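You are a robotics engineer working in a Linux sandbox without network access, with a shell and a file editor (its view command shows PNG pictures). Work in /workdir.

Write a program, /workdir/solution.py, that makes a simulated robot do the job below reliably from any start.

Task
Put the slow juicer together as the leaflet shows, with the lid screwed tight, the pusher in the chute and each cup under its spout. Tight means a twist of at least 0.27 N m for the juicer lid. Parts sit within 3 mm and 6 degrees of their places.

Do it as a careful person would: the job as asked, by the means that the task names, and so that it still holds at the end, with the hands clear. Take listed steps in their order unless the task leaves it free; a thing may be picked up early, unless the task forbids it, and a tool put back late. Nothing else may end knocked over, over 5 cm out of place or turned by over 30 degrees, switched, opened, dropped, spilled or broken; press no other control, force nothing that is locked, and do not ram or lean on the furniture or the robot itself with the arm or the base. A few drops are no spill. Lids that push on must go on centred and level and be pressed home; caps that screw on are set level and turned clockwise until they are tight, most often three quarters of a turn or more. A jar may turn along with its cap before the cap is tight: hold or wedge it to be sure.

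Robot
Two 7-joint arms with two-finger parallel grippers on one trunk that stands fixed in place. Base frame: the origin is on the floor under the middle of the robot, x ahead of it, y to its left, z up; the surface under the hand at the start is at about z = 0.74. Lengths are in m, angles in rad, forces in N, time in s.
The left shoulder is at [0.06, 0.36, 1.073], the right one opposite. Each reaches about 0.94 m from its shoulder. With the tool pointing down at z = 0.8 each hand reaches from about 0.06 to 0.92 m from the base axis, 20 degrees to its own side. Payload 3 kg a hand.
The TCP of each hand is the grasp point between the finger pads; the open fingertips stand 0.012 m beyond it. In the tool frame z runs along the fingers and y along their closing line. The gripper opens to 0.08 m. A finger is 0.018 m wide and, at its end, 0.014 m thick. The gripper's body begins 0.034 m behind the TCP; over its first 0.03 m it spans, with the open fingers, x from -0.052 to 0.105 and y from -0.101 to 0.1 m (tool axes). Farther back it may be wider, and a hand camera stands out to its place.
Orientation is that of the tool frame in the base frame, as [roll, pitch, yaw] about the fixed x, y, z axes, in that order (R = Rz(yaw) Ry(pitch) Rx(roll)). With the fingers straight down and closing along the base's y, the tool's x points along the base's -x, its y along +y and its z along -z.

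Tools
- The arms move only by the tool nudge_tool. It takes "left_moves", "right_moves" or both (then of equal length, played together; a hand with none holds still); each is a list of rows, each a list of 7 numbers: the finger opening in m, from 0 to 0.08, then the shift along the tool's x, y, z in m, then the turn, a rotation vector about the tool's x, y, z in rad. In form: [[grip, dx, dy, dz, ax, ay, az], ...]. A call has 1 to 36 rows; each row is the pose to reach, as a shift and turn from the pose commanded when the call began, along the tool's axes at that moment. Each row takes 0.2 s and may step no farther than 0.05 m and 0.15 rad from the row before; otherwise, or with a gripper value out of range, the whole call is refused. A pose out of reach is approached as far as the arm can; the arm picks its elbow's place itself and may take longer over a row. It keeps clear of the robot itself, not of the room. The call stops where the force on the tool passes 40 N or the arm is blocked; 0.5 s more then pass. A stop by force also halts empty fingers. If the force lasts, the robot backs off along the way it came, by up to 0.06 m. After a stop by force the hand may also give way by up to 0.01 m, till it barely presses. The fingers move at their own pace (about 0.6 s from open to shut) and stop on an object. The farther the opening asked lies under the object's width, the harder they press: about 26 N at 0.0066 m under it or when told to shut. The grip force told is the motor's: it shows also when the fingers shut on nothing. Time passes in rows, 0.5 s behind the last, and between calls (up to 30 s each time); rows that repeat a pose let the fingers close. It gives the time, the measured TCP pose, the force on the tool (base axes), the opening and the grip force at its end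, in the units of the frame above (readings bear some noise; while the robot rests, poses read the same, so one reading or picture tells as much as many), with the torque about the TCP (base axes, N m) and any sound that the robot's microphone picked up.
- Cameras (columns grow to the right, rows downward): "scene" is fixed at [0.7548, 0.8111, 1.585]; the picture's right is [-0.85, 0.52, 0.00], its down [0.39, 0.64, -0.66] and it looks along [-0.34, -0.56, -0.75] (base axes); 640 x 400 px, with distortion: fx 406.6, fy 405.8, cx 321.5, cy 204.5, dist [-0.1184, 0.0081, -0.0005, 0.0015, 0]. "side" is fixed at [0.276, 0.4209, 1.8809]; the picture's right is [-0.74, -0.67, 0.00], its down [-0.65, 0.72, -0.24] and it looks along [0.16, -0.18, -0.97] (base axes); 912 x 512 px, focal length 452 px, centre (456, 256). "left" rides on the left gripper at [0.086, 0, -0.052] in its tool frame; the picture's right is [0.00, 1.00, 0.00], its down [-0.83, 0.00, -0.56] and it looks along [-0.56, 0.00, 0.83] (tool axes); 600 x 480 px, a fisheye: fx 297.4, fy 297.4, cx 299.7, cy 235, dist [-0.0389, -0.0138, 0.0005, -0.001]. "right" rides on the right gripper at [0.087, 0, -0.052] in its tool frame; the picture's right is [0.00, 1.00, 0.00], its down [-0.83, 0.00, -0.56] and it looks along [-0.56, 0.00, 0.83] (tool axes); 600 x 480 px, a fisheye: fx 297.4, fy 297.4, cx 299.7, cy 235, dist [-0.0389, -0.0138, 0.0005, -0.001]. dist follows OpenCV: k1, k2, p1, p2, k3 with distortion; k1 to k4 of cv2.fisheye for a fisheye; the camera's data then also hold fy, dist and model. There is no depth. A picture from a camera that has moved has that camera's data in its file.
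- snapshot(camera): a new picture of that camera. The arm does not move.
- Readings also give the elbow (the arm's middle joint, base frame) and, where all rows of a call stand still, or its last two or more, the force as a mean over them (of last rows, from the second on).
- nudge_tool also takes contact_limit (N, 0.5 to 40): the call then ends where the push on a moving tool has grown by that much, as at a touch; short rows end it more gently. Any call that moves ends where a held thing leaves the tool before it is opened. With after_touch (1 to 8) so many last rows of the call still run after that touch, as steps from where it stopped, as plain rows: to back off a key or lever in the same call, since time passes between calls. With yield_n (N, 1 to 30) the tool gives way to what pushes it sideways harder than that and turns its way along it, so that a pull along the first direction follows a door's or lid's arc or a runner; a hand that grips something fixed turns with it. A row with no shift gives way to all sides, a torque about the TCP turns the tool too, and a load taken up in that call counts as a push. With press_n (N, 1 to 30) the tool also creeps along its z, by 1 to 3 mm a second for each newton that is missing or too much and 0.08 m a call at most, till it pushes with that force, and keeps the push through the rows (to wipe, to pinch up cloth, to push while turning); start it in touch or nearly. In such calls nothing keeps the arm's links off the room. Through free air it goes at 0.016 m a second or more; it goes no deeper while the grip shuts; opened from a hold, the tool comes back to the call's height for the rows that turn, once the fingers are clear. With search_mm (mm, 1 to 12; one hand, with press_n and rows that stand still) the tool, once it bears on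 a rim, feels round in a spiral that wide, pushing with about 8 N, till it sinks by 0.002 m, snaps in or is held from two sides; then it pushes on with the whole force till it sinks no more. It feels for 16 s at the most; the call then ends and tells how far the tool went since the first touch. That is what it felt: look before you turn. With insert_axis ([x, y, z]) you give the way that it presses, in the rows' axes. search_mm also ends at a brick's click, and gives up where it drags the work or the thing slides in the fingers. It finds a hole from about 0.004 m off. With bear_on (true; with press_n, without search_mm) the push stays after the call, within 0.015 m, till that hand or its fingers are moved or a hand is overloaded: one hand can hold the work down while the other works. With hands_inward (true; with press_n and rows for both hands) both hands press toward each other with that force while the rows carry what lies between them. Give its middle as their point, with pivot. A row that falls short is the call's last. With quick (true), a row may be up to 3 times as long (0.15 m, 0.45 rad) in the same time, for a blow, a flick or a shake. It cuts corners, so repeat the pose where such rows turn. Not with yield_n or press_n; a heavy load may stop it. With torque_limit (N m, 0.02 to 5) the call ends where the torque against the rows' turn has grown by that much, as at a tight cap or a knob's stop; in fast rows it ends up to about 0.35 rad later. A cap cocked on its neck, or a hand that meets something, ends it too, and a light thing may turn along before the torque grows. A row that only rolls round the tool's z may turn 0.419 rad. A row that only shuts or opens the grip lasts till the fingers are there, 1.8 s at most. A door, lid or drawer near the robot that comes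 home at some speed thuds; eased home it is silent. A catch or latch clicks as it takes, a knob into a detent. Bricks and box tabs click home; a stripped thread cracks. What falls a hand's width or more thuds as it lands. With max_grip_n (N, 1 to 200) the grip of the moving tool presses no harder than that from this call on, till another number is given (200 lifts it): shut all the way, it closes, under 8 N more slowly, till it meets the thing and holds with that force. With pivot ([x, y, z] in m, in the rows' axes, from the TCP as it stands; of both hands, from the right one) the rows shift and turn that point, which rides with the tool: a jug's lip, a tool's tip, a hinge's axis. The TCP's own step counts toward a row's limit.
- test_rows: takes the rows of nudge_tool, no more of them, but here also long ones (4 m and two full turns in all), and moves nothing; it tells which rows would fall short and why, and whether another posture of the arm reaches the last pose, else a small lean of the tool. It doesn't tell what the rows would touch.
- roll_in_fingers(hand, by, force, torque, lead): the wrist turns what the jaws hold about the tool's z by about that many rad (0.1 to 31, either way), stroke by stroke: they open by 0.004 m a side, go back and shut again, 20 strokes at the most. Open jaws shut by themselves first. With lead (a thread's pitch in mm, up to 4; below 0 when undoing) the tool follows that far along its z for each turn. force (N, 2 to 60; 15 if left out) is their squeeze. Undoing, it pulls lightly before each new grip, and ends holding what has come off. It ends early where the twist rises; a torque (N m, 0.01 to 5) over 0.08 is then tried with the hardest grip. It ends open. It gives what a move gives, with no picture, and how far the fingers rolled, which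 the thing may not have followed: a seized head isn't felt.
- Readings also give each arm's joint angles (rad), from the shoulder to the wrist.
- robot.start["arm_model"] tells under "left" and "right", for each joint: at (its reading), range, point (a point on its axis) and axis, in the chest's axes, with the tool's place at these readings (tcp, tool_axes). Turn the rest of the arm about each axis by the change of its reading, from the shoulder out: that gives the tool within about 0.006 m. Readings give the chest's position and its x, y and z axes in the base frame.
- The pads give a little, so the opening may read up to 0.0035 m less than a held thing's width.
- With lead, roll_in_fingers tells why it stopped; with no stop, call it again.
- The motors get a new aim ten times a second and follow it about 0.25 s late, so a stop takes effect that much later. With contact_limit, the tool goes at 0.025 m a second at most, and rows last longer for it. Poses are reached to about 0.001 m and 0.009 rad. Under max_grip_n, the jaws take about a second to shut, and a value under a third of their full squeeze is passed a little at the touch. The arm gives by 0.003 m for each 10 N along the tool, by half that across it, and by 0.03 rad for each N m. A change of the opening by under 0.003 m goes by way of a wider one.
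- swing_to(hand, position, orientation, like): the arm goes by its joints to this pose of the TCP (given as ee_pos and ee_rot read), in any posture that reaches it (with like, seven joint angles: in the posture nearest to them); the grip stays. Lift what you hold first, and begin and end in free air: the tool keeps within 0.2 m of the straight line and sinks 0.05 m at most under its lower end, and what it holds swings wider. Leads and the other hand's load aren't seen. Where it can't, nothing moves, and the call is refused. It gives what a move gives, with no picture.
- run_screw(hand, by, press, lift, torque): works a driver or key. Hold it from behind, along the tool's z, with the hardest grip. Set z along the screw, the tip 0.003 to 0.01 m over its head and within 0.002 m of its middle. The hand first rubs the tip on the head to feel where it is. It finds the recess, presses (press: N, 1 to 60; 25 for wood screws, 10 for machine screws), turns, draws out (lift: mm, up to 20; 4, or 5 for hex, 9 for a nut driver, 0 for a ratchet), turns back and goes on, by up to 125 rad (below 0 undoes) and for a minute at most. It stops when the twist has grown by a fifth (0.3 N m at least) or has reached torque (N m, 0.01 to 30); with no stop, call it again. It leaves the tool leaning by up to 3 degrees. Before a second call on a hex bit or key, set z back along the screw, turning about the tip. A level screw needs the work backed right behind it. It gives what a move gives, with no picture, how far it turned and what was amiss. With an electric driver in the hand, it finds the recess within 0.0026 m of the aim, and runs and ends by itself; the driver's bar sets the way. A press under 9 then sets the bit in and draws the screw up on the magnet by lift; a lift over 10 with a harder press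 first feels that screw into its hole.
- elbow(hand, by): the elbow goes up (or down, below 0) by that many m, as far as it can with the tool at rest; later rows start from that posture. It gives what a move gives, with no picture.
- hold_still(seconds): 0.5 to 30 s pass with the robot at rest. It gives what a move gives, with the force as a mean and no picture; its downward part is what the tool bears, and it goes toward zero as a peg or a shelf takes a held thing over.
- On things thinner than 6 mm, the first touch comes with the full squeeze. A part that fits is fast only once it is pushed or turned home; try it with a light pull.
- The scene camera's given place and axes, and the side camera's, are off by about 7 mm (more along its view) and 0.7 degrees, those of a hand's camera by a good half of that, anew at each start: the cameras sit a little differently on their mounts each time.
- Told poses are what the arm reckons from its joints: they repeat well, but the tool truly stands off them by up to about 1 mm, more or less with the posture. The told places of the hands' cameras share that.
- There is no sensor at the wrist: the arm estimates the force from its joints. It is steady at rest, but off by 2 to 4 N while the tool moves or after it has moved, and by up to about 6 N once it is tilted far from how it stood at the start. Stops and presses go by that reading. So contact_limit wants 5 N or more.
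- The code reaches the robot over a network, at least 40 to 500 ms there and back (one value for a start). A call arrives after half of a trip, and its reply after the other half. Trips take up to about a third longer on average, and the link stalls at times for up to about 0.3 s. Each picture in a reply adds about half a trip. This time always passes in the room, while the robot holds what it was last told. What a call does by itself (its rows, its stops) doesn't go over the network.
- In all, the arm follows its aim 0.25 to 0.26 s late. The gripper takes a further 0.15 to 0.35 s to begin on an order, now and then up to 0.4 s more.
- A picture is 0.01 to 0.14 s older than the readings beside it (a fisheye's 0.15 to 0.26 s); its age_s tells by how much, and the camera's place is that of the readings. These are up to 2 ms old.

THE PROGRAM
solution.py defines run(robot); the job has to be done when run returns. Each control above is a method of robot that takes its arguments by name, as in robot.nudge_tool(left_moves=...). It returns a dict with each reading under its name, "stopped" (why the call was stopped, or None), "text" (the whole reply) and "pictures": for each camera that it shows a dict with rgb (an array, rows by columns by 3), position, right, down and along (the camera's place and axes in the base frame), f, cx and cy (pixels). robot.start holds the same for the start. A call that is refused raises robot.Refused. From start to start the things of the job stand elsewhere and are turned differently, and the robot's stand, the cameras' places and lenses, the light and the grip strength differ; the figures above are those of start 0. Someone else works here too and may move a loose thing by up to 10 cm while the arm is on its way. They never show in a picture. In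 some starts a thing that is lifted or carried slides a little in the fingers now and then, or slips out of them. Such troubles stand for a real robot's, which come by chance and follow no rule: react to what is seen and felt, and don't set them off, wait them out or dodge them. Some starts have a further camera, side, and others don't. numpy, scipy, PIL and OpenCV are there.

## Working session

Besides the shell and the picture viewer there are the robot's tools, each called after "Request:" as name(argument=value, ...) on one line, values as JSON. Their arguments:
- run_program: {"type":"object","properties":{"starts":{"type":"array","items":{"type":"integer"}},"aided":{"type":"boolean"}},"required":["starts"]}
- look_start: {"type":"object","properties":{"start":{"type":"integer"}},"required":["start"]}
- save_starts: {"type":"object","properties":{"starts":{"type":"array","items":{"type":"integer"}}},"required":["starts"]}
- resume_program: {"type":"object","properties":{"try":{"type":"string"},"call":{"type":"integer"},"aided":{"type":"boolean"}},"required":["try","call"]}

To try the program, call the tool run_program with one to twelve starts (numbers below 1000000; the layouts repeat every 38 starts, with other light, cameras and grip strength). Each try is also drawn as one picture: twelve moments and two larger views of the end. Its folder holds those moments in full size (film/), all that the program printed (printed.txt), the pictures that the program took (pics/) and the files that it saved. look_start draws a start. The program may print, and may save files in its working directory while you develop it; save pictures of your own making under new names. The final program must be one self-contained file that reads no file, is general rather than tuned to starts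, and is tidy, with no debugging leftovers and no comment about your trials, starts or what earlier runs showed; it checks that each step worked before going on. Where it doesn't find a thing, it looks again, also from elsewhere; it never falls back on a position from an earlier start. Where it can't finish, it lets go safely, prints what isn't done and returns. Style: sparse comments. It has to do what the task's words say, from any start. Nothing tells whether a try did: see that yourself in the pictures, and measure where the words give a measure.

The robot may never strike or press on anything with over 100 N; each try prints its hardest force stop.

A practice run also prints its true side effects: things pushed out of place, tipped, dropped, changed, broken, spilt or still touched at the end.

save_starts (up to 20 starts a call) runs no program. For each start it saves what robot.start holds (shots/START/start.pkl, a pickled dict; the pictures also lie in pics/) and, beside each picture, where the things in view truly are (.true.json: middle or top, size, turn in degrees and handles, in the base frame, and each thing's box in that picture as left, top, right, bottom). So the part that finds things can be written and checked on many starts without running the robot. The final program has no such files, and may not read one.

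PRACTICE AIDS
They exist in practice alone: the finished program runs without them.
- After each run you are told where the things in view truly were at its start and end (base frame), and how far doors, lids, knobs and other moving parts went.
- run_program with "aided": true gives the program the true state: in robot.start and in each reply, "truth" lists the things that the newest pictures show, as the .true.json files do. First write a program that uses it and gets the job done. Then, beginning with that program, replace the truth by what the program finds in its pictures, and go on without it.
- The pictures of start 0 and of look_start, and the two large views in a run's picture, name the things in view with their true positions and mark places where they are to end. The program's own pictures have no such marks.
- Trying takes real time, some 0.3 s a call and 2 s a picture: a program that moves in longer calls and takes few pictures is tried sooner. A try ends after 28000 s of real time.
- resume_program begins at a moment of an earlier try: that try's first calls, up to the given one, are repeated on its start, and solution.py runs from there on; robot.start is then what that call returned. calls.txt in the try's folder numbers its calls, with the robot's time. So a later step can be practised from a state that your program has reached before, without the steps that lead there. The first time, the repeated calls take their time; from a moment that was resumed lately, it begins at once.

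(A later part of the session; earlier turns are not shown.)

```bash
cd /workdir && cat src/d_*.py src/e_*.py
```

```text
# ---------------------------------------------------------------- parts

class Part:
    """Lengths in mm. The paint (tone, spread) shows at the spot (r, z); rims (r, z) guide the search.

    The seat is (mate, y and z in the base's frame, z at which the part first meets the others).
    A grip is (radius of the pinched wall or 0, TCP height, width, opening); the girth is a grip for when the part lies.
    """

    def __init__(self, name, profiles, paint, spot, seat=('', 0, 0, 0), grip=(), rims=(), lugs=(), order=0,
                 girth=None, drop=0, sink=0, turns=False, **drawing):
        self.name, self.paint, self.order, self.turns = name, np.array(paint), order, turns
        self.round, self.shape = Shape(profiles, **drawing), Shape(profiles, lugs, **drawing)
        self.lugs = Shape(boxes=lugs, clear=True) if lugs else None
        around = np.arange(8) * np.pi / 4
        self.spots = np.c_[spot[0] * np.cos(around), spot[0] * np.sin(around), np.full(8, spot[1])] * MM
        self.rims = np.array(rims) * MM
        self.mate, self.entry, self.drop, self.sink = seat[0], seat[3] * MM, drop * MM, sink * MM
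        self.seat = frame([0, seat[1] * MM, seat[2] * MM], turn([0, 0, -np.pi / 2]))
        self.grip, self.girth = np.array(grip) * MM, girth and np.array(girth) * MM
        self.pose = None

    def centre(self, pose=None):
        return apply(self.pose if pose is None else pose, self.shape.middle)

    def covers(self, places, height):
        local = apply(inverse(self.pose), places * [1, 1, 0] + UP * (TABLE + height))
        return (self.shape.distance(local) < 0.012) | (np.linalg.norm((places - self.centre())[..., :2], axis=-1) < self.shape.radius)


CLEAR = [(-0.3, -0.13, -0.2), (0.4, 0.12, 0.14)]
GREY = [(-0.5, -0.15, -0.25), (0.7, 0.12, 0.14)]
DARK = [(-1.5, -0.13, -0.22), (0.5, 0.14, 0.16)]
SURE = 0.42
BOARD_SHAPE = Shape(boxes=[(-150, 150, -130, 130, 0, 11)], pitch=8)
LEAFLET_SHAPE = Shape(boxes=[(0, 330, -215, 215, -120, 3)], pitch=50)


def make_base():
    body = [(0, 6), (60, 6), (54.9, 105.4), (54.9, 113.6), (50.9, 113.6), (50.9, 105.4), (6.4, 105.4), (6.4, 134.4),
            (4.3, 137), (0, 137)]
    base = Part('base', [body], [(-0.52, 0.48, -0.27), (0.6, 0.2, 0.13)], (30, 90))
    base.round = base.shape = Shape([body], [(-63.5, 63.5, -127.6, 127.6, 0, 6)], [(93, 28.8, 7), (-93, 28.8, 7)])
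    return base


def make_parts():
    """The loose parts, in the leaflet's order."""
    cup = [(0, 0), (27, 0), (27.9, 78)]
    posts = [(42, 44.5, -4.7, 4.7, 8, 52), (-44.5, -42, -4.7, 4.7, 8, 52)]
    return [
        Part('juice cup', [cup + [(0, 78)]], CLEAR, (10, 60), ('base', 93, 8, 114), (0, 70, 55, 80), [(27, 0), (27, 78)], girth=(0, 42, 55, 72), clear=True),
        Part('pulp cup', [cup + [(24.7, 78), (24, 4), (0, 4)]], DARK, (8, 70), ('base', -93, 8, 114), (0, 70, 55, 80), [(26.5, 78)], girth=(0, 42, 55, 72)),
        Part('bowl', [[(0, 0), (49.7, 0), (49.7, 52), (0, 52)]], CLEAR, (28, 15), ('base', 0, 105.4, 137), (48.5, 48, 3, 30),
             [(49, 1), (49, 52)], [(49, 83.8, -14.1, 14.1, 1, 15.8), (-83.8, -49, -9.9, 9.9, 0, 14.7)], 1,
             rings=[(0, 7.6, 3.4)], clear=True),
        Part('seal', [[(8.5, 0), (15, 0), (16, 1), (16, 9), (15, 10), (8.5, 10), (7.5, 9), (7.5, 1)]],
             [(-0.4, 0.37, 0.42), (0.4, 0.12, 0.16)], (11.5, 9),
             ('base', 0, 109.4, 137), (0, 14, 31, 50), drop=5, pitch=1.5),
        Part('cage', [[(41.7, z0), (45.8, z0), (45.8, z1), (41.7, z1)] for z0, z1 in ((0, 8), (52, 62))], GREY, (44, 61),
             ('bowl', 0, 109.4, 158), (43.8, 64, 4, 30), [(44, 6), (44, 61)], posts + [p[2:4] + p[:2] + p[4:] for p in posts], 4),
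        Part('sieve', [[(0, 0), (28.8, 0), (40.2, 61.7), (40.3, 76), (36.8, 76), (25, 3), (0, 3)]], DARK, (15, 68),
             ('cage', 0, 109.4, 172), (38.6, 77, 3.5, 30), [(38.5, 76)]),
        Part('auger', [[(0, 0), (21.1, 0), (27.8, 56.4), (23.9, 62.6), (8.8, 63.6), (8.8, 84), (0, 84)]],
             [(-0.63, 0.23, 0.25), (0.35, 0.1, 0.14)], (10, 35), ('base', 0, 119.4, 186), (0, 79, 17.5, 44), girth=(0, 42, 53, 72), turns=True, pitch=2),
        Part('lid', [[(0, 0), (54.8, 0), (51.1, 43), (22.6, 61), (22.6, 106), (0, 106)]], CLEAR, (35, 35), ('bowl', 0, 151.4, 172),
             (0, 94, 45, 80), [(54, 2), (51, 43), (22, 106)], sink=4.4, turns=True, rings=[(0, 19.2, 57.4)], clear=True),
        Part('pusher', [[(0, 0), (17.3, 0), (18.2, 42.2), (23.8, 42.2), (23.8, 45.8), (11.1, 47.3), (11.3, 68), (0, 68)]],
             [(-1.3, -0.14, -0.25), (0.4, 0.1, 0.12)], (8, 30), ('lid', 0, 211.2, 254), (0, 63, 23, 50), girth=(0, 26, 36, 54), pitch=2),
    ]


def likeness(tones, paint):
    return np.exp(-0.5 * (((tones - paint[0]) / paint[1]) ** 2).sum(-1))


def table_grid(centre, half, step=0.0025):
    x, y = (np.arange(c - h, c + h, step) for c, h in zip(centre, half))
    return np.stack(np.meshgrid(x, y, [TABLE], indexing='ij'), -1)[:, :, 0]


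def mean_over(views, grid, measure):
    """Averages a map over the views that see each place; near views count more."""
    total, count = 0.0, 0.2
    for view in views:
        tones, seen = view.sample(view.tone, grid)
        weight = seen * np.minimum(0.16 / ((grid - view.place) ** 2).sum(-1), 1.5) ** 1.5
        total, count = total + weight * measure(tones), count + weight
    return total / count


def rim_map(views, grid, radius):
    """How well a level circle of this radius, centred on each place of the grid, lies on edges."""
    def directions(tones):
        gx, gy = (cv2.Sobel(tones * np.float32([1, 2, 2]), -1, *d) / 8 for d in ((1, 0), (0, 1)))
        return ((gx + 1j * gy) ** 2).sum(-1) / ((gx ** 2 + gy ** 2).sum(-1) + 0.03 ** 2)

    field, step = mean_over(views, grid, directions), grid[0, 1, 1] - grid[0, 0, 1]
    span = np.arange(-int(radius / step) - 3, int(radius / step) + 4) * step
    place = span + 1j * span[:, None]
    kernel = np.exp(-0.5 * ((abs(place) - radius) / 0.0025) ** 2 + 2j * np.angle(place))
    return sum(cv2.filter2D(f(field), -1, f(kernel), borderType=cv2.BORDER_CONSTANT) for f in (np.real, np.imag)) / abs(kernel).sum()


def likely_places(part, views, grid, taken, fallen=False):
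    if len(part.rims) and not fallen:
        heat = np.max([sum(rim_map(views, grid + UP * (z + lift), r) for r, z in part.rims) for lift in (0, BOARD)], 0)
    else:
        height = min(part.shape.radius, part.shape.height) if fallen else part.spots[0, 2]
        heat = mean_over(views, grid + UP * (height + 0.003), lambda tones: likeness(tones, part.paint))
        size = part.shape.radius / 0.005
        heat = cv2.GaussianBlur(heat, (0, 0), size) - 0.7 * cv2.GaussianBlur(heat, (0, 0), 2.5 * size)
    for other in taken:
        heat[other.covers(grid, 0.03 if fallen else 0.01)] = 0
    places = []
    while len(places) < 5 and heat.max() > max([0.02] + [0.4 * h for h, _ in places]):
        place = grid[np.unravel_index(heat.argmax(), heat.shape)]
        places.append((heat.max(), place))
        heat[np.linalg.norm(grid - place, axis=-1) < 0.04] = 0
    return [place for _, place in places]


def nearest_views(views, point, count=4):
    return sorted((v for v in views if v.sees(point)), key=lambda v: np.linalg.norm(v.place - point))[:count]


def merit(part, pose, views):
    points = apply(pose, part.spots)
    shades = [likeness(v.pick(v.tone, v.project(points[v.sees(points)])), part.paint) for v in views]
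    paint = np.concatenate(shades + [[0.0]]).mean()
    return support(part.round, pose, views) * min(1.0, 0.4 + 2 * paint)


def attitudes(part, place, tilt, count):
    height = np.cos(tilt) * part.shape.height / 2 + np.sin(tilt) * part.shape.radius * 0.8 + 0.004
    for a in np.arange(count) * 2 * np.pi / count:
        yield frame(place + UP * height, turn([tilt * np.cos(a), tilt * np.sin(a), 0])) @ frame(-part.shape.middle)


def best_fit(part, starts, views):
    poses = [fit(part.round, pose, views, (7, 6, 5, 4, 3, 2)) for pose in starts]
    pose = fit(part.round, max(poses, key=lambda pose: merit(part, pose, views)), views, (3, 2, 1.5, 1, 1))
    return merit(part, pose, views), pose


def settled(part, pose, views):
    """Refines a pose; a part that leans less than a board's edge would make it lean is stood flat."""
    pose = fit(part.shape, pose, views, (3, 2, 1.5, 1, 1))
    foot = TABLE + BOARD * (pose[2, 3] > TABLE + BOARD / 2)
    if tilt_of(pose) > 0.3 * BOARD / part.shape.radius or abs(pose[2, 3] - foot) > 0.004:
        return pose
    pose = frame([*part.centre(pose)[:2], foot], turn([0, 0, yaw_of(pose)]))
    return fit(part.shape, pose, views, (2, 1.5, 1, 1), (0.01, 0.01, 0.0003, 1e-4, 1e-4, 0.1))


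def with_yaw(part, pose, views):
    turned = [pose @ spin(a) for a in np.arange(0, 2 * np.pi / part.order, 0.04)] if part.order else [pose]
    return max(turned, key=lambda pose: support(part.lugs, pose, views)) if part.order else pose


def guesses(part, views, grid, taken):
    """Sets of poses to start from: standing, leaning on a board's edge, fallen."""
    for place in likely_places(part, views, grid, taken):
        yield [*attitudes(part, place, 0.0, 1)]
        yield [*attitudes(part, place, np.arcsin(min(0.55, 0.009 / part.shape.radius)), 6)]
    for place in likely_places(part, views, grid, taken, fallen=True):
        yield [*attitudes(part, place, 0.0, 1), *attitudes(part, place, 1.5, 12)]


def search(part, views, levels):
    """The part's pose on one of these levels (a grid and the things that stand on it), or None."""
    best = (SURE, None, None)
    for starts, taken in ((starts, taken) for grid, taken in levels for starts in guesses(part, views, grid, taken)):
        near = nearest_views(views, part.centre(starts[0]))
        score, pose = best_fit(part, starts, near)
        if score > best[0] and not any(other.covers(part.centre(pose), 0.03) for other in taken):
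            best = (score, pose, near)
        if best[0] > 0.6:
            break
    _, pose, near = best
    return None if pose is None else settled(part, with_yaw(part, pose, near), near)


def find_sheet(views, centre, inside, outside, shade):
    """Places a large flat thing near the centre: the shade is high at the inside points and low at the outside ones."""
    points, shades = np.vstack([inside, outside]), [np.float32(shade(view.tone)) for view in views]
    best = frame(centre)
    for reach, steps, twist in ((0.12, 13, 0.4), (0.02, 9, 0.06)):
        shifts = np.linspace(-reach, reach, steps)
        poses = [nudged(best, np.array([x, y, 0, 0, 0, a])) for x in shifts for y in shifts for a in shifts * twist / reach]
        spots = np.array([apply(pose, points) for pose in poses])
        values, seen = np.array([view.sample(image, spots) for view, image in zip(views, shades)]).swapaxes(0, 1)
        means = (values * seen).sum(0) / (seen.sum(0) + 0.1)
        scores = means[:, :len(inside)].mean(1) - means[:, len(inside):].mean(1)
        best = poses[scores.argmax()]
    return best if scores.max() > 0.25 else None


def border(x, y):
    t = np.linspace(-1, 1, 9)[:, None]
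    return np.vstack([t * [x, 0, 0] + [0, s * y, 0] for s in (-1, 1)] + [t * [0, y, 0] + [s * x, 0, 0] for s in (-1, 1)])


def find_board(views, centre):
    inside, outside = (np.vstack([border(0.15 + d, 0.13 + d) for d in ds]) for ds in ((-0.006, -0.02), (0.006, 0.02)))
    pose = find_sheet(views, centre, inside + UP * BOARD, outside, lambda tone: np.clip(-2 * tone[..., 0], 0, 1))
    return None if pose is None else fit(BOARD_SHAPE, pose, views, freedom=(0.01, 0.01, 1e-4, 1e-4, 1e-4, 0.05))


def find_leaflet(views, centre):
    slope = frame(R=turn([0, -0.94, 0]))
    inside, outside = (np.vstack([border(0.1 + d, 0.21 + d)[:27] for d in ds]) + [0.1, 0, 0] for ds in ((-0.006, -0.02), (0.008, 0.02)))
    inside, outside = apply(slope, inside), apply(slope, outside)
    outside[:, 2] = np.maximum(outside[:, 2], 0)
    pose = find_sheet(views, centre, inside, outside, lambda tone: np.clip(-3 * (tone[..., 1] + tone[..., 2]), 0, 1))
    return None if pose is None else pose @ slope


# ---------------------------------------------------------------- arms

class Trouble(Exception):
    """A step did not go as planned."""


def box_skin(box, pitch=16):
    lines = [np.linspace(a, b, int((b - a) / pitch) + 2) for a, b in np.reshape(box, (3, 2))]
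    points = np.stack(np.meshgrid(*lines), -1).reshape(-1, 3)
    return points[((points == box[::2]) | (points == box[1::2])).any(1)] * MM


HAND = np.vstack([box_skin(box) for box in ((-19, 19, -104, 104, -50, -34), (-30, 30, -104, 104, -100, -50),
                                            (-52, -30, -16, 16, -80, -46), (30, 110, -15, 15, -80, -50))])


def finger_points(opening):
    return np.vstack([box_corners(box) for box in finger_boxes(opening)])


def gap_between(A, B):
    return np.linalg.norm(A[:3, 3] - B[:3, 3]), np.linalg.norm(turn_of(A[:3, :3].T @ B[:3, :3]))


def eased(rows):
    """Shares of a way that takes this many rows at full speed, with a soft start and end."""
    k = np.arange(1, int(np.ceil(rows + 1.6)) + 1)
    steps = np.minimum(1, np.minimum(k, k[::-1]) / 2.5)
    return np.cumsum(steps) / steps.sum()


def line(A, B, step=0.04):
    distance, angle = gap_between(A, B)
    if distance < 1e-4 and angle < 1e-3:
        return []
    return [between(A, B, t) for t in eased(max(distance / step, angle / 0.12))]


class Arm:
    def __init__(self, robot, side):
        self.robot, self.side, self.sign = robot, side, 1 if side == 'left' else -1
        start, model = robot.start, robot.start['arm_model'][side]
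        self.chest = frame(start['chest position'], np.array(start['chest axes']).T)
        self.zero, self.limits, self.points, self.axes = (np.array(model[k]) for k in ('at', 'range', 'point', 'axis'))
        self.tip = frame(model['tcp'], np.array(model['tool_axes']).T)
        self.shoulder = apply(self.chest, self.points[0])
        self.mount, self.grip, self.parked, self.solved = np.eye(4), 0.08, False, {}
        self.load = self.held = None
        self.squint = 0.0
        self.read(start)
        self.camera = inverse(self.pose) @ told_pose(start['pictures'][side])

    def read(self, reply):
        value = lambda name: np.array(reply[f'{self.side}_{name}'])
        self.pose = frame(value('ee_pos'), Rotation.from_euler('xyz', value('ee_rot')).as_matrix())
        self.width, self.torque, self.joints = float(value('gripper_width')), value('ft_torque'), value('joint angles')
        return reply

    def chain(self, joints):
        T, points, axes = self.chest, [], []
        for point, axis, angle in zip(self.points, self.axes, joints - self.zero):
            points.append(apply(T, point))
            axes.append(T[:3, :3] @ axis)
            R = turn(unit(axis) * angle)
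            T = T @ frame(point - R @ point, R)
        return T @ self.tip, np.array(points), np.array(axes)

    def posture(self, pose):
        """Joint angles for the pose with the elbow up, whatever their limits; None where it is out of reach."""
        key = np.round(pose[:3], 4).tobytes()
        if key not in self.solved:
            wrist = along(pose, -0.2)[:3, 3] - self.shoulder
            heading = np.arctan2(wrist[1], wrist[0])
            joints = np.array([-self.sign * heading, 0.3, 0, 2.0, 0, 0.8, self.sign * (yaw_of(pose @ frame(R=DOWN)) - heading)])
            self.solved[key], straight = None, np.array([0, 0, 1, 0, 0.6, 0, 0]) * 1e-5
            for _ in range(16):
                T, points, axes = self.chain(joints)
                error = np.r_[pose[:3, 3] - T[:3, 3], turn_of(pose[:3, :3] @ T[:3, :3].T)]
                J = np.vstack([np.cross(axes, T[:3, 3] - points).T, axes.T])
                step = np.linalg.solve(J.T @ J + np.diag(straight + 3e-6), J.T @ error - straight * joints)
                if np.abs(error).max() < 5e-4 and np.abs(step).max() < 0.03:
                    joints[6] = self.limits[6].mean() + wrap(joints[6] - self.limits[6].mean())
                    self.solved[key] = joints
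                    break
                joints = joints + step / max(1, np.abs(step).max() / 0.5)
        return self.solved[key]

    def reaches(self, pose):
        joints = self.posture(pose)
        return joints is not None and joints[3] > 0.75 and np.abs(joints[4]) < 1.7 and (
            np.minimum(joints - self.limits[:, 0], self.limits[:, 1] - joints) > [0.2, 0.2, 0.2, 0.155, 0.2, 0.2, 0.18]).all()

    def clockwise_room(self, joints):
        return joints[6] - self.limits[6, 0] if self.sign > 0 else self.limits[6, 1] - joints[6]

    def bulk(self, pose):
        """Centres and radii of balls round the hand's body, the wrist and the forearm."""
        points = self.chain(self.posture(pose))[1]
        links = [along(pose, -0.14)[:3, 3], along(pose, -0.23)[:3, 3], *np.linspace(points[4], points[3], 5)]
        return np.vstack([apply(pose, HAND), links]), np.r_[np.full(len(HAND), 0.004), np.full(len(links), 0.068)]

    def tips(self):
        """Points of the fingers and of what they hold, in the tool frame."""
        if self.load is None:
            return finger_points(self.grip)
        return np.vstack([finger_points(self.width), apply(self.held, self.load.shape.creases[::3, :3])])

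    def over(self, pose, height):
        """The pose lifted till nothing hangs below the height, and shifted where the elbow would stretch or fold too far."""
        lowest = apply(pose, np.vstack([HAND, self.tips()]))[:, 2].min()
        lifted = raised(pose, max(0.0, TABLE + height - lowest))
        inward = unit((self.shoulder - lifted[:3, 3]) * [1, 1, 0])
        for distance in sorted(np.arange(-0.08, 0.15, 0.01), key=abs):
            joints = self.posture(frame(lifted[:3, 3] + inward * distance, pose[:3, :3]))
            if joints is not None and 0.72 < joints[3] < 2.93:
                return frame(lifted[:3, 3] + inward * distance, pose[:3, :3])
        return None

    def sweep(self, A, B):
        """A way at even height along which the joints turn steadily."""
        first, last = self.posture(A), self.posture(B)

        def at(t):
            pose = self.chain(first + t * (last - first))[0]
            return raised(pose, A[2, 3] + t * (B[2, 3] - A[2, 3]) - pose[2, 3])

        poses = [at(t) for t in np.linspace(0, 1, 9)]
        distance, angle = 8 * np.max([gap_between(*pair) for pair in zip(poses, poses[1:])], 0)
        return [at(t) for t in eased(max(distance / 0.04, angle / 0.13))[:-1]] + [B]

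    def straighten(self, pose):
        """The elbow wanders sideways from move to move; this brings it back up while the hand stays at the pose."""
        joints = self.posture(pose)
        if np.abs(self.joints - joints).max() < 0.35:
            return
        distance, angle = gap_between(self.chain((self.joints + joints) / 2)[0], pose)
        if distance + 0.1 * angle < 0.02:
            with suppress(self.robot.Refused):
                return self.read(self.robot.swing_to(hand=self.side, position=pose[:3, 3].tolist(), like=joints.tolist(),
                                                     orientation=Rotation.from_matrix(pose[:3, :3]).as_euler('xyz').tolist()))
        with suppress(self.robot.Refused):
            self.read(self.robot.elbow(hand=self.side, by=0.1))

    def play(self, poses, **feel):
        """Runs through the poses, one a row. A call that feels returns why it stopped; for others a stop is trouble."""
        self.parked = False
        while poses:
            rows = []
            for pose in poses[:36]:
                step = inverse(self.pose) @ pose
                rows.append([self.grip, *step[:3, 3].tolist(), *turn_of(step[:3, :3]).tolist()])
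                if np.linalg.norm(rows[-1][4:]) > 2.9:
                    break
            try:
                stopped = self.read(self.robot.nudge_tool(**{self.side + '_moves': rows}, **feel))['stopped']
            except self.robot.Refused as refusal:
                raise Trouble(f'a move was refused: {refusal}')
            if self.load is not None and self.width < 0.0012:
                raise Trouble(f'the {self.load.name} slipped out of the fingers')
            if stopped and feel:
                return stopped
            distance, angle = gap_between(self.pose, poses[len(rows) - 1])
            if stopped or not feel and (distance > 0.008 or angle > 0.04):
                raise Trouble(f'the {self.side} arm was held up: {stopped or "out of reach"}')
            poses = poses[len(rows):]
        return None

    def move(self, goal, step=0.04, **feel):
        return self.play(line(self.pose, goal, step), **feel)

    def fingers(self, opening):
        self.grip = float(min(opening, 0.08))
        self.play([self.pose] * 2)

    def look(self, screens):
        picture = self.robot.snapshot(camera=self.side)['pictures'][self.side]
        self.pose = told_pose(picture) @ inverse(self.camera)
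        return View(picture, self.pose, self.width, self.mount, screens)
```

```bash
cd /workdir && cat src/f_*.py
```

```text
# ---------------------------------------------------------------- planning

Thing = namedtuple('Thing', 'shape pose')
Pick = namedtuple('Pick', 'cost arm grip opening width')
Plan = namedtuple('Plan', 'cost pick goal seats')
AREA = (0.33, 0.66)
HEADROOM = 1.38
SIGHT = np.array([-0.562, 0, 0.827])
CAMERA = np.array([0.0865, 0, -0.052])
QUARTERS = np.arange(20) * np.pi / 10


class Bench:
    """What stands where, and which grips and ways that leaves."""

    def __init__(self, arms):
        self.arms, self.base, self.parts = arms, make_base(), make_parts()
        self.boards, self.leaflets, self.seated, self.keep_free, self.tried = [], [], [], [], []

    def known(self, but=None):
        return [part for part in [self.base] + self.parts if part.pose is not None and part is not but]

    def other(self, arm):
        return self.arms[arm.sign > 0]

    def rest_pose(self, arm):
        y = 0.38 * arm.sign if self.base.pose is None else self.base.pose[1, 3] + 0.48 * arm.sign
        return frame([0.33, y, 1.28], DOWN)

    def gaps(self, points, radii, things):
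        return [(thing.shape.distance(apply(inverse(thing.pose), points)) - radii).min() for thing in things
                if np.linalg.norm(points - thing.pose[:3, 3], axis=1).min() < 0.35]

    def room_gaps(self, points, radii):
        gaps = [(points[:, 2] - radii).min() - TABLE]
        if self.base.pose is not None:
            x, y, _ = (points - self.base.pose[:3, 3]).T
            gaps += [AREA[1] + 0.04 - (np.abs(y) + radii).max(), (np.maximum(0.2 - x, HEADROOM - points[:, 2]) - radii).min()]
        return gaps + self.gaps(points, radii, self.boards + self.leaflets)

    def risk(self, arm, pose, tips, part=None, nested=False):
        """Grows as the hand nears other things; infinite where it touches one or the arm does not reach."""
        if not arm.reaches(pose):
            return np.inf
        (body, radii), tips = arm.bulk(pose), apply(pose, tips)
        others = self.known(part)
        gaps = self.room_gaps(body, radii) + self.gaps(body, radii, others) + self.room_gaps(tips, 0.0)
        gaps.append((np.linalg.norm(body - along(self.rest_pose(self.other(arm)), -0.12)[:3, 3], axis=1) - radii).min() - 0.15)
        gaps += self.gaps(tips, 0.002, [other for other in others if not (nested and other in self.seated)])
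        return np.inf if min(gaps) < 0 else np.exp(-np.array(gaps) / 0.01).sum()

    def viewpoint(self, arm, point, distance, yaw, pitch, unlike):
        """A tool pose for a picture of the point: as near to the wanted one as there is room for, and unlike these views."""
        def sameness(R):
            return sum(max(0, 0.55 - np.linalg.norm(R @ SIGHT - view.pose[:3, 2])) for view in unlike)

        tips = finger_points(0.08)
        offers = [(abs(turned) + 2 * abs(tipped) + 8 * back, pointing(yaw + turned, pitch + tipped), distance + back)
                  for turned in (0, 0.4, -0.4, 0.8, -0.8, 1.4, -1.4) for tipped in (0, 0.25, -0.25, 0.5, -0.5, -0.75)
                  for back in (0, 0.04, 0.08, 0.14)]
        for _, R, away in sorted(offers, key=lambda offer: offer[0] + 5 * sameness(offer[1])):
            pose = frame(point - R @ (SIGHT * away + CAMERA), R)
            if apply(pose, tips)[:, 2].min() > TABLE + 0.135 and self.risk(arm, pose, tips) < 0.15:
                return pose
        return None

    def visit_cost(self, arm, pose, opening, part, nested=False):
        """The cost of bringing the hand down to the pose and taking it away again."""
        cost, tips = 0.0, finger_points(opening)
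        for stop in (pose, along(pose, -0.05), raised(pose, 0.04)):
            cost += self.risk(arm, stop, tips, part, nested)
            if cost == np.inf:
                return cost
        joints = arm.posture(pose)
        return cost + 0.03 * (joints[6] - arm.limits[6].mean()) ** 2 + 2 * max(0, 1.1 - joints[3]) + 0.3 * abs(joints[4])

    def grips(self, part, pose):
        """Tool poses in the part's frame, cheapest first, with opening and width; the fingers reach equally deep at every lean."""
        tilt, offers = tilt_of(pose), []
        if tilt < 1.1:
            offers += [(6 * abs(lean), yaw, lean, part.grip) for lean in np.arange(-4, 5) * 0.18 for yaw in QUARTERS]
        if 0.3 < tilt < 2.2:
            for hold in [part.grip] + [part.girth] * (tilt > 1.1 and part.girth is not None):
                for lean in np.arange(max(0.3, tilt - 1.0), min(tilt + 0.9, 1.0 if hold[0] else 2.4), 0.12):
                    for roll in (0, 0.25, -0.25, 0.5, -0.5, 0.8, -0.8):
                        cost, yaw = abs(lean - 0.85) + 3 * abs(roll) + 4 * (tilt < 1.1) + 2 * (hold is part.girth), skyward(pose) + roll
                        offers += [(cost, yaw, -lean, hold), (cost, yaw + np.pi, lean, hold)]
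        for cost, yaw, lean, (wall, height, width, opening) in sorted(offers, key=lambda offer: offer[:3]):
            R, corner = pointing(yaw, lean), 0.012 * (max(np.cos(lean), 0) - 1) + 0.009 * abs(np.sin(lean))
            for side in (-1, 1) if wall else (0,):
                yield cost, frame(UP * (height + corner) + R[:, 1] * wall * side, R), opening, width

    def picks(self, part, pose):
        found, bound = [], np.inf
        for cost, grip, opening, width in self.grips(part, pose):
            if cost > bound:
                break
            for arm in self.arms:
                beyond, tool = arm.sign * (self.base.pose[1, 3] - pose[1, 3]), pose @ grip
                if beyond < 0.4 and part.shape.distance(apply(grip, HAND)).min() > 0.006:
                    total = cost + 2 * max(beyond, -0.1) + 15 * max(beyond - 0.2, 0)
                    total += self.visit_cost(arm, tool, opening, part, nested=pose[2, 3] > TABLE + 0.08)
                    for distance, angle in (gap_between(tool, old) for by, old in self.tried if by is arm):
                        total += 3 * (distance < 0.03 and angle < 0.6)
                    found.append(Pick(total, arm, grip, opening, width))
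                    bound = min(bound, total + 2)
        return sorted((pick for pick in found if pick.cost < np.inf), key=lambda pick: pick.cost)

    def seat_of(self, part):
        return self.base.pose @ part.seat

    def seat_cost(self, part, pick, tool):
        if part.turns and tilt_of(tool) < np.pi - 0.13:
            return np.inf
        cost = self.visit_cost(pick.arm, raised(tool, part.drop), pick.width + 0.007, part, nested=True)
        cost += self.risk(pick.arm, raised(tool, part.entry - part.seat[2, 3] + 0.03), np.zeros((1, 3)), part)
        cost += 1.5 * self.base.shape.hides(part.seat[None, :3, 3] + part.shape.middle, apply(inverse(self.base.pose) @ tool, CAMERA))[0]
        if part.name == 'lid' and cost < np.inf:
            cost += 0.5 * max(0, 5.3 - pick.arm.clockwise_room(pick.arm.posture(tool)))
        return cost

    def cheapest(self, part, picks, goals, seats):
        best, costs = Plan(np.inf, None, None, seats), {}
        for pick in picks:
            for goal in goals if pick.cost < best.cost else ():
                tool = goal @ pick.grip
                key = pick.arm.side, (np.round(tool, 3) + 0.0).tobytes()
                if key not in costs:
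                    costs[key] = (self.seat_cost(part, pick, tool) if seats else
                                  self.visit_cost(pick.arm, tool, pick.opening, part))
                if pick.cost + costs[key] < best.cost:
                    best = Plan(pick.cost + costs[key], pick, goal, seats)
        return best if best.pick else None

    def free_spots(self, part, room):
        """Level places to put a part down for a fresh grip, the roomiest and nearest first."""
        home = self.base.pose[:3, 3] - [0.1, 0, 0]
        spots = table_grid(home[:2] + [0.06, 0], (0.13, 0.42), 0.02).reshape(-1, 3)
        for board in self.boards:
            outside = (np.abs(apply(inverse(board.pose), spots))[:, :2] - [0.15, 0.13]).max(1)
            spots = (spots + UP * BOARD * (outside < 0)[:, None])[np.abs(outside) > room + 0.012]
        gaps = np.min([other.shape.distance(apply(inverse(other.pose), spots + UP * z))
                       for other in self.known(part) + self.leaflets for z in (0.003, 0.05)], 0) - room
        for place in self.keep_free:
            gaps = np.minimum(gaps, np.linalg.norm(spots - place, axis=1) - 0.25)
        costs = np.linalg.norm(spots - home, axis=1) + 0.5 * np.linalg.norm(spots - part.centre(), axis=1) - 5 * np.minimum(gaps, 0.09)
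        chosen = []
        for k in np.argsort(costs):
            if gaps[k] > 0.025 and all(np.linalg.norm(spots[k] - other) > 0.07 for other in chosen):
                chosen.append(spots[k])
        return chosen[:8]

    def stopovers(self, part, pose):
        """Sets of poses on the table: upright; for the seal also slanting, as it falls flat; for a lying part also lying."""
        def slanted(spot, tilt, heading):
            pose_there = frame(spot) @ spin(heading) @ frame(R=turn([0, tilt, 0])) @ spin(np.pi - skyward(pose))
            pose_there = pose_there @ frame(-part.shape.middle)
            return raised(pose_there, spot[2] - apply(pose_there, part.shape.creases[:, :3])[:, 2].min())

        spots = self.free_spots(part, part.shape.radius if part.order != 1 else 0.085)
        for tilt in (0, 0.45, 0.85) if part.name == 'seal' else (0,):
            for spot in spots:
                yield [slanted(spot, tilt, heading) for heading in QUARTERS]
        if tilt_of(pose) > 1.1:
            for spot in self.free_spots(part, part.shape.height / 2)[:4]:
                for heading in np.pi + np.array([0, 0.8, -0.8, 1.6, -1.6]):
                    yield [slanted(spot, tilt_of(pose), heading)]

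    def plan(self, part, pose, picks=None, stops=2, seats=True):
        """The next move for a part: onto its seat, or else to a place from which the seat can be reached."""
        picks = self.picks(part, pose) if picks is None else picks
        if not picks:
            return None
        if seats and tilt_of(pose) < 1.1:
            yaws = np.arange(part.order) * 2 * np.pi / part.order if part.order else QUARTERS
            plan = self.cheapest(part, picks, [self.seat_of(part) @ spin(yaw) for yaw in yaws], True)
            if plan:
                return plan
        for goals in self.stopovers(part, pose) if stops else ():
            lies = tilt_of(goals[0]) > 1.1
            plan = self.cheapest(part, picks[:30], goals, False) if stops > lies else None
            if plan and (0.1 < tilt_of(plan.goal) < 1.1 or self.plan(part, plan.goal, stops=int(lies))):
                return plan
        return None
```

```bash
cd /workdir && cat src/g_*.py
```

```text
# ---------------------------------------------------------------- the job

SEARCH_ORDER = ('sieve', 'cage', 'lid', 'pulp cup', 'bowl', 'juice cup', 'auger', 'seal', 'pusher')
DITHER = np.array([[0, 0, 0], [0, 0, 0], [1, 0, 0], [-1, 0, 0], [0, 1, 0], [0, -1, 0]]) * 0.0012


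class Job(Bench):
    def __init__(self, robot):
        super().__init__([Arm(robot, 'left'), Arm(robot, 'right')])
        self.named = {part.name: part for part in [self.base] + self.parts}
        self.tight = False

    # ------------------------------------------------------------ moving about

    def travel(self, arm, goal):
        """Up, across and down to the goal."""
        other = self.other(arm)
        if not other.parked and other.load is None:
            self.park(other)
        self.cross(arm, goal)

    def cross(self, arm, goal):
        ways, tips = [], arm.tips()
        for height in np.arange(0.14, 0.34, 0.02):
            start, end = arm.over(arm.pose, height), arm.over(goal, height)
            if start is None or end is None:
                continue
            way, gaps = arm.sweep(start, end), [0.1]
            for pose in way[::2]:
                points = apply(pose, np.vstack([HAND, tips]))
                gaps += self.gaps(points, 0.0, self.known(arm.load) + self.leaflets)
            ways.append((min(gaps), line(arm.pose, start) + way))
            if min(gaps) > 0.022:
                break
        if not ways:
            raise Trouble('no way was found for the hand')
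        way = max(ways, key=lambda way: way[0])[1]
        arm.play(way)
        arm.straighten(way[-1])
        arm.move(goal)

    def park(self, arm):
        self.cross(arm, self.rest_pose(arm))
        arm.parked = True

    def look(self, arm):
        return arm.look([self.base] + self.seated)

    def look_at(self, arms, point, distance, yaw, pitch=0.0, unlike=()):
        for arm in arms:
            pose = self.viewpoint(arm, point, distance, yaw, pitch, unlike)
            if pose is not None:
                arm.grip = 0.08
                self.travel(arm, pose)
                return self.look(arm)
        raise Trouble('there is no room to look')

    # ------------------------------------------------------------ finding things

    def find_base(self):
        base, grid = self.base, table_grid((0.56, 0.0), (0.3, 0.45), 0.004)
        for arm, y in zip(self.arms * 2, (0.05, -0.05, 0.25, -0.25)):
            views = [self.look_at([arm], np.array([0.56, y, TABLE]), 0.45, -0.4 * arm.sign)]
            for place in likely_places(base, views, grid, []):
                poses = [fit(base.shape, frame(place + [x, 0, 0]) @ spin(yaw), views, (8, 7, 6, 5, 4, 3, 3, 2, 2, 1.5, 1),
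                             (0.04, 0.04, 0.005, 0.01, 0.01, 0.3)) for yaw in (0, -0.4, 0.4) for x in (0, 0.02, -0.02)]
                pose = max(poses, key=lambda pose: support(base.shape, pose, views))
                if support(base.shape, pose, views) > 0.4:
                    base.pose = frame([*pose[:2, 3], TABLE]) @ spin(yaw_of(pose))
                    return
        raise Trouble('the base was not found')

    def overview(self, arm, ahead=0.0):
        centre = self.base.pose[:3, 3]
        return [self.look_at([arm], centre + [ahead - 0.03, arm.sign * y, 0], 0.36, 0.0, ahead - 0.25) for y in (0.44, 0.28, 0.12)]

    def get_bearings(self):
        """Finds the base, sets each hand camera right by it, and maps the table."""
        self.find_base()
        base, views = self.base, []
        for arm in self.arms:
            wide, top = self.overview(arm), base.pose[:3, 3] + UP * 0.09
            for turned in (0.0, 0.3, -0.3):
                close = [self.look_at([arm], top, distance, arm.sign * (turned - yaw))
                         for yaw, distance in ((-0.5, 0.27), (0.3, 0.21), (1.0, 0.27), (1.7, 0.21))]
                pose, arm.mount = calibrate(base.shape, base.pose, wide[1:] + close)
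                if support(base.shape, pose, close) > 0.5:
                    break
            else:
                raise Trouble(f'the {arm.side} camera could not be set right')
            base.pose = frame([*pose[:2, 3], TABLE]) @ spin(yaw_of(pose))
            wide[0].mount(arm.mount)
            views += wide + close
        centre, wide = base.pose[:3, 3], views[:3] + views[7:10]
        boards = [find_board(wide, centre + [0, y, 0]) for y in (0.3, -0.3)]
        self.boards = [Thing(BOARD_SHAPE, pose) for pose in boards if pose is not None]
        self.leaflets = [Thing(LEAFLET_SHAPE, pose) for pose in [find_leaflet(wide, centre + [0.2, 0, 0])] if pose is not None]
        self.find_missing(views)

    def find_missing(self, views):
        grid = table_grid(self.base.pose[:2, 3] + [0.04, 0], AREA)
        for part in (self.named[name] for name in SEARCH_ORDER):
            if part.pose is None:
                part.pose = search(part, views, [(grid, self.known())])

    def refresh(self, part, views):
        """Follows a loose part that may have been moved or have fallen; True where it was found."""
        levels, seat = [(table_grid(part.centre()[:2], (0.16, 0.16)), self.known(part))], self.seat_of(part)
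        if np.linalg.norm(part.centre()[:2] - seat[:2, 3]) < 0.05:
            levels += [(table_grid(seat[:2, 3], (0.07, 0.07)) + UP * z, []) for z in (part.seat[2, 3], part.entry - 0.01)]
            pose, other = fit(part.shape, with_yaw(part, seat, views), views), search(part, views, levels)
            if support(part.shape, pose, views) < (SURE if other is None else merit(part, other, views) - 0.05):
                pose = other
        else:
            pose = settled(part, with_yaw(part, fit(part.round, part.pose, views), views), views)
            if min(merit(part, pose, [view]) for view in views) < 0.33 or merit(part, pose, views) < SURE:
                pose = search(part, views, levels)
        if pose is not None:
            part.pose = pose
        return pose is not None

    def inspect(self, part):
        """Close pictures of a loose part from two sides; its pose is brought up to date from them."""
        for ahead in (0.0, 0.12, -0.08, None):
            for _ in range(3 if part.pose is not None else 0):
                centre = part.centre()
                arms = sorted(self.arms, key=lambda arm: np.linalg.norm(arm.shoulder - centre))
                heading = np.arctan2(*(centre - arms[0].shoulder)[1::-1])
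                views = [self.look_at(arms, centre, 0.21, heading - 0.6)]
                views.append(self.look_at(arms, centre, 0.21, heading + 0.6, unlike=views))
                if not self.refresh(part, views):
                    break
                if np.linalg.norm(part.centre() - centre) < 0.03:
                    self.check_neighbours(part, views)
                    return views
            part.pose = None
            if ahead is not None:
                self.find_missing([view for arm in self.arms for view in self.overview(arm, ahead)])
        raise Trouble(f'the {part.name} was not found')

    def check_neighbours(self, part, views):
        for other in self.parts:
            if other is not part and other not in self.seated and other.pose is not None:
                seen = [view for view in views if view.sees(other.centre())]
                if seen and np.linalg.norm(other.centre() - part.centre()) < 0.26 and merit(other, other.pose, seen) < 0.3:
                    self.refresh(other, views)

    # ------------------------------------------------------------ taking and putting

    def make_room(self, part):
        """Sets aside a loose neighbour that stands in the way of every grip on the part."""
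        loose = [other for other in self.known(part)[1:] if other not in self.seated]
        for other in sorted(loose, key=lambda other: np.linalg.norm(other.centre() - part.centre()))[:4]:
            pose, other.pose = other.pose, None
            helps = self.plan(part, part.pose) is not None
            other.pose = pose
            if helps:
                self.keep_free = [part.centre()]
                self.inspect(other)
                return self.carry(self.take(other, seats=False))

    def take(self, part, seats=True):
        plan = self.plan(part, part.pose, seats=seats)
        if plan is None:
            if seats:
                self.make_room(part)
            raise Trouble(f'the {part.name} was hemmed in')
        _, arm, grip, opening, width = plan.pick
        arm.grip = float(opening)
        self.tried.append((arm, part.pose @ grip))
        self.travel(arm, along(part.pose @ grip, -0.05))
        view = self.look(arm)
        pose = fit(part.shape, part.pose, [view], freedom=(0.003, 0.003, 0.0002, 0.002, 0.002, 0.02))
        if support(part.shape, pose, [view]) < 0.28 or gap_between(pose, part.pose)[0] > 0.007:
            raise Trouble(f'the {part.name} has moved')
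        part.pose, tool = pose, pose @ grip @ frame([0, -arm.squint, 0])
        arm.move(along(tool, -0.035))
        arm.move(tool, contact_limit=10)
        if gap_between(arm.pose, tool)[0] > 0.003:
            raise Trouble(f'the fingers met something on their way to the {part.name}')
        arm.fingers(0.0)
        if not 0.5 * width < arm.width < width + 0.008:
            raise Trouble(f'the fingers missed the {part.name}')
        arm.load, arm.held, self.tried = part, inverse(grip), []
        return plan

    def gauge(self, arm, nested=False):
        """Measures how the load lies in the fingers. Among the other parts little of it may show."""
        part, view = arm.load, self.look(arm)
        slides = [arm.pose @ frame([0, 0, z], turn([0, a, 0])) @ arm.held for z in (0.006, -0.003) for a in (0, 0.15, -0.15, 0.4, -0.4)]
        score, pose = follow(part.shape, arm.pose @ arm.held, slides, view, 0.18 if nested else 0.03,
                             (0.002, 0.001, 0.004, 0.02, 0.15, 0.08), arm.pose[:3, :3])
        if score > 0.3:
            arm.held = inverse(arm.pose) @ pose
        elif not nested:
            raise Trouble(f'the {part.name} does not show in the fingers')
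        view.cover(part.shape, pose)
        return view

    def tool_for(self, arm, goal):
        """The tool pose that puts the load at the goal; a round load may keep its turn."""
        if arm.load.order == 1 or tilt_of(goal) > 1.1:
            return goal @ inverse(arm.held)
        yaw = yaw_of(inverse(goal) @ arm.pose @ arm.held)
        return goal @ spin(yaw - (wrap(yaw, 2 * np.pi / arm.load.order) if arm.load.order else 0)) @ inverse(arm.held)

    def carry(self, plan):
        """Takes the load to its goal and lets go; True where that was its seat and it went in."""
        arm = plan.pick.arm
        part = arm.load
        arm.move(raised(arm.pose, 0.03), 0.015)
        for _ in range(3):
            clear = part.entry - part.seat[2, 3] if plan.seats else 0.0
            self.travel(arm, raised(plan.goal @ inverse(arm.held), clear + 0.03))
            view = self.gauge(arm)
            pick = plan.pick._replace(grip=inverse(arm.held))
            slid = gap_between(pick.grip, plan.pick.grip)
            if slid[0] < 0.005 and slid[1] < 0.08:
                arm.squint = np.clip(apply(arm.held, plan.pick.grip[:3, 3])[1], -0.002, 0.002)
                if not plan.seats:
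                    return self.put_down(arm, plan.goal, pick.opening)
                if self.insert(arm, view):
                    return self.release(arm)
                plan = self.plan(part, plan.goal, [pick._replace(grip=inverse(arm.held))], seats=False)
            else:
                plan = self.plan(part, part.pose, [pick])
            if plan is None:
                break
        raise Trouble(f'the {part.name} lies badly in the fingers')

    def let_go(self, arm, opening):
        arm.load.pose, arm.load = arm.pose @ arm.held, None
        arm.fingers(opening)

    def put_down(self, arm, goal, opening):
        tool = self.tool_for(arm, goal)
        arm.move(raised(tool, 0.012))
        arm.move(raised(tool, -0.004), 0.002, contact_limit=6)
        self.let_go(arm, opening)
        arm.move(along(arm.pose, -0.05), 0.015)
        return False

    def insert(self, arm, view):
        part = arm.load
        for dither in DITHER:
            for _ in range(3):
                tool = self.tool_for(arm, self.target(part, view))
                hover = raised(tool, part.entry - part.seat[2, 3] + 0.005)
                distance, angle = gap_between(hover @ arm.held, arm.pose @ arm.held)
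                if distance < 0.0009 and angle < 0.02:
                    break
                arm.move(hover, 0.015)
                view = self.gauge(arm)
            tool = nudged(tool, np.r_[dither, 0, 0, 0])
            if dither.any():
                arm.move(nudged(hover, np.r_[dither, 0, 0, 0]))
            if self.press_home(arm, tool):
                return True
            arm.move(raised(arm.pose, hover[2, 3] - arm.pose[2, 3] + 0.004), 0.015)
            view = self.gauge(arm)
        return False

    def target(self, part, view):
        """The seat, centred on the part that it mates with as this picture shows it."""
        mate, seat = self.named[part.mate], self.seat_of(part)
        mate.pose = fit(mate.shape, mate.pose, [view], (3, 2, 1.5, 1, 1), (0.001, 0.001, 1e-4, 1e-4, 1e-4, 0.002))
        if mate is self.base:
            return self.seat_of(part)
        return frame([*along(mate.pose, mate.shape.height)[:2, 3], seat[2, 3]], seat[:3, :3])

    def press_home(self, arm, tool):
        part = arm.load
        proud = lambda: arm.pose[2, 3] - tool[2, 3]
        arm.move(raised(tool, part.drop or -0.003), 0.004, contact_limit=8)
        if part.name == 'auger' and 0.003 < proud() < 0.02:
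            self.find_key(arm, tool)
        if proud() > 2 * part.drop + 0.0025:
            return False
        self.gauge(arm, nested=True)
        pose = arm.pose @ arm.held
        if tilt_of(pose) > 0.2 or pose[2, 3] > self.seat_of(part)[2, 3] + 2 * part.drop + 0.006:
            return False
        return part.name != 'lid' or self.screw(arm)

    def twist(self, arm, angle, step, **feel):
        """Turns the load about its own axis."""
        axis = frame((arm.pose @ arm.held)[:3, 3])
        count = int(np.ceil(abs(angle) / step))
        return arm.play([axis @ spin(angle * k / count) @ inverse(axis) @ arm.pose for k in range(1, count + 1)], **feel)

    def find_key(self, arm, tool):
        """Turns the auger under a light push till its socket drops over the shaft."""
        start, way = arm.pose[2, 3], -1 if arm.clockwise_room(arm.joints) > 2.8 else 1
        for _ in range(12):
            self.twist(arm, 0.12 * way, 0.04, press_n=6)
            if arm.pose[2, 3] < start - 0.002:
                arm.move(raised(arm.pose, tool[2, 3] - arm.pose[2, 3] - 0.003), 0.004, contact_limit=8)
                return

    def screw(self, arm):
        """Turns the lid clockwise till it is tight. A lid that binds before it has sunk is cocked, and is undone."""
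        firm, start = 0, arm.joints[6]
        for _ in range(30):
            room = arm.clockwise_room(arm.joints) - 0.12
            if room < 0.12:
                self.grip_afresh(arm)
                continue
            if firm:
                stopped = self.twist(arm, -0.06, 0.03, press_n=5)
            else:
                stopped = self.twist(arm, -min(room, 2.0), 0.06, press_n=5, torque_limit=0.45)
            firm = firm + 1 if arm.torque[2] > 0.3 or stopped else 0
            if arm.torque[2] > 0.65 or firm > 5:
                break
        if firm and (arm.pose @ arm.held)[2, 3] < self.seat_of(arm.load)[2, 3] - arm.load.sink / 2:
            self.tight = True
            return True
        self.twist(arm, max(0.2, arm.sign * (start - arm.joints[6])) + 0.15, 0.06, press_n=2)
        return False

    def grip_afresh(self, arm):
        part, arm.load = arm.load, None
        arm.fingers(0.08)
        self.twist(arm, 2.5, 0.13)
        arm.fingers(0.0)
        arm.load = part

    def release(self, arm):
        """Lets go, backs off and checks by a picture that the part stayed on its seat."""
        part = arm.load
        self.let_go(arm, arm.width + 0.007)
        arm.move(raised(arm.pose, 0.06), 0.015)
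        seat = frame([*part.pose[:2, 3], self.seat_of(part)[2, 3] - part.sink]) @ spin(yaw_of(part.pose))
        perches = [nudged(seat, np.r_[0, 0, 0.008, tilt]) for tilt in 0.18 * np.array([[0, 0, 0], [1, 0, 0], [-1, 0, 0], [0, 1, 0], [0, -1, 0]])]
        score, part.pose = follow(part.shape, seat, perches, self.look(arm), 0.18, (0.002, 0.002, 0.001, 0.02, 0.02, 0.03))
        return score > 0.28 and self.in_place(part, part.pose)

    def in_place(self, part, pose, play=0.003):
        off = inverse(raised(self.seat_of(part), -part.sink)) @ pose
        turned = wrap(yaw_of(off), 2 * np.pi / part.order) if part.order else 0.0
        return np.hypot(*off[:2, 3]) < (0.0035 if 'cup' in part.name else 0.006) and abs(off[2, 3]) < play and max(tilt_of(off), abs(turned)) < 0.1

    # ------------------------------------------------------------ the whole

    def recover(self):
        """Leaves the hands empty and clear of the work."""
        for arm in self.arms:
            part = arm.load
            if part is not None and arm.width < 0.0012:
                self.let_go(arm, 0.02)
                seat, below = self.seat_of(part), frame([*part.centre()[:2], TABLE])
                over_seat = gap_between(below, frame([*seat[:2, 3], TABLE]))[0] < 0.08
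                part.pose = raised(seat, part.entry - part.seat[2, 3]) if over_seat else below
            elif part is not None and self.in_place(part, arm.pose @ arm.held, 0.007):
                self.release(arm)
            elif part is not None:
                pick = Pick(0.0, arm, inverse(arm.held), min(0.08, arm.width + 0.025), arm.width)
                arm.move(raised(arm.pose, 0.02))
                plan = self.plan(part, part.pose, [pick], seats=False)
                goal = plan.goal if plan else part.pose
                self.travel(arm, raised(goal @ pick.grip, 0.03))
                self.put_down(arm, goal, pick.opening)
            elif not arm.parked and arm.pose[2, 3] < TABLE + 0.13:
                arm.fingers(max(arm.grip, arm.width + 0.01))
                arm.move(along(arm.pose, -0.04), 0.015)

    def attempt(self, part):
        self.recover()
        self.inspect(part)
        if self.in_place(part, part.pose) and (self.tight or not part.sink):
            return True
        plan = self.take(part)
        if part.sink and self.in_place(part, part.pose, 0.007) and self.screw(plan.pick.arm):
            return self.release(plan.pick.arm)
        return self.carry(plan)

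    def assemble(self, part):
        for _ in range(10):
            try:
                if self.attempt(part):
                    return self.seated.append(part)
            except Trouble as trouble:
                print(f'{part.name}: {trouble}')
                if part.pose is None:
                    break
        raise Trouble(f'the {part.name} could not be put in its place')


def run(robot):
    job = Job(robot)
    try:
        job.get_bearings()
        for part in job.parts:
            job.assemble(part)
    except Trouble as trouble:
        print(f'Stopped: {trouble}. Not done:', ', '.join(part.name for part in job.parts if part not in job.seated))
    for step in (job.recover, *(lambda arm=arm: job.park(arm) for arm in job.arms)):
        try:
            step()
        except Trouble as trouble:
            print(f'While clearing the hands: {trouble}')
```

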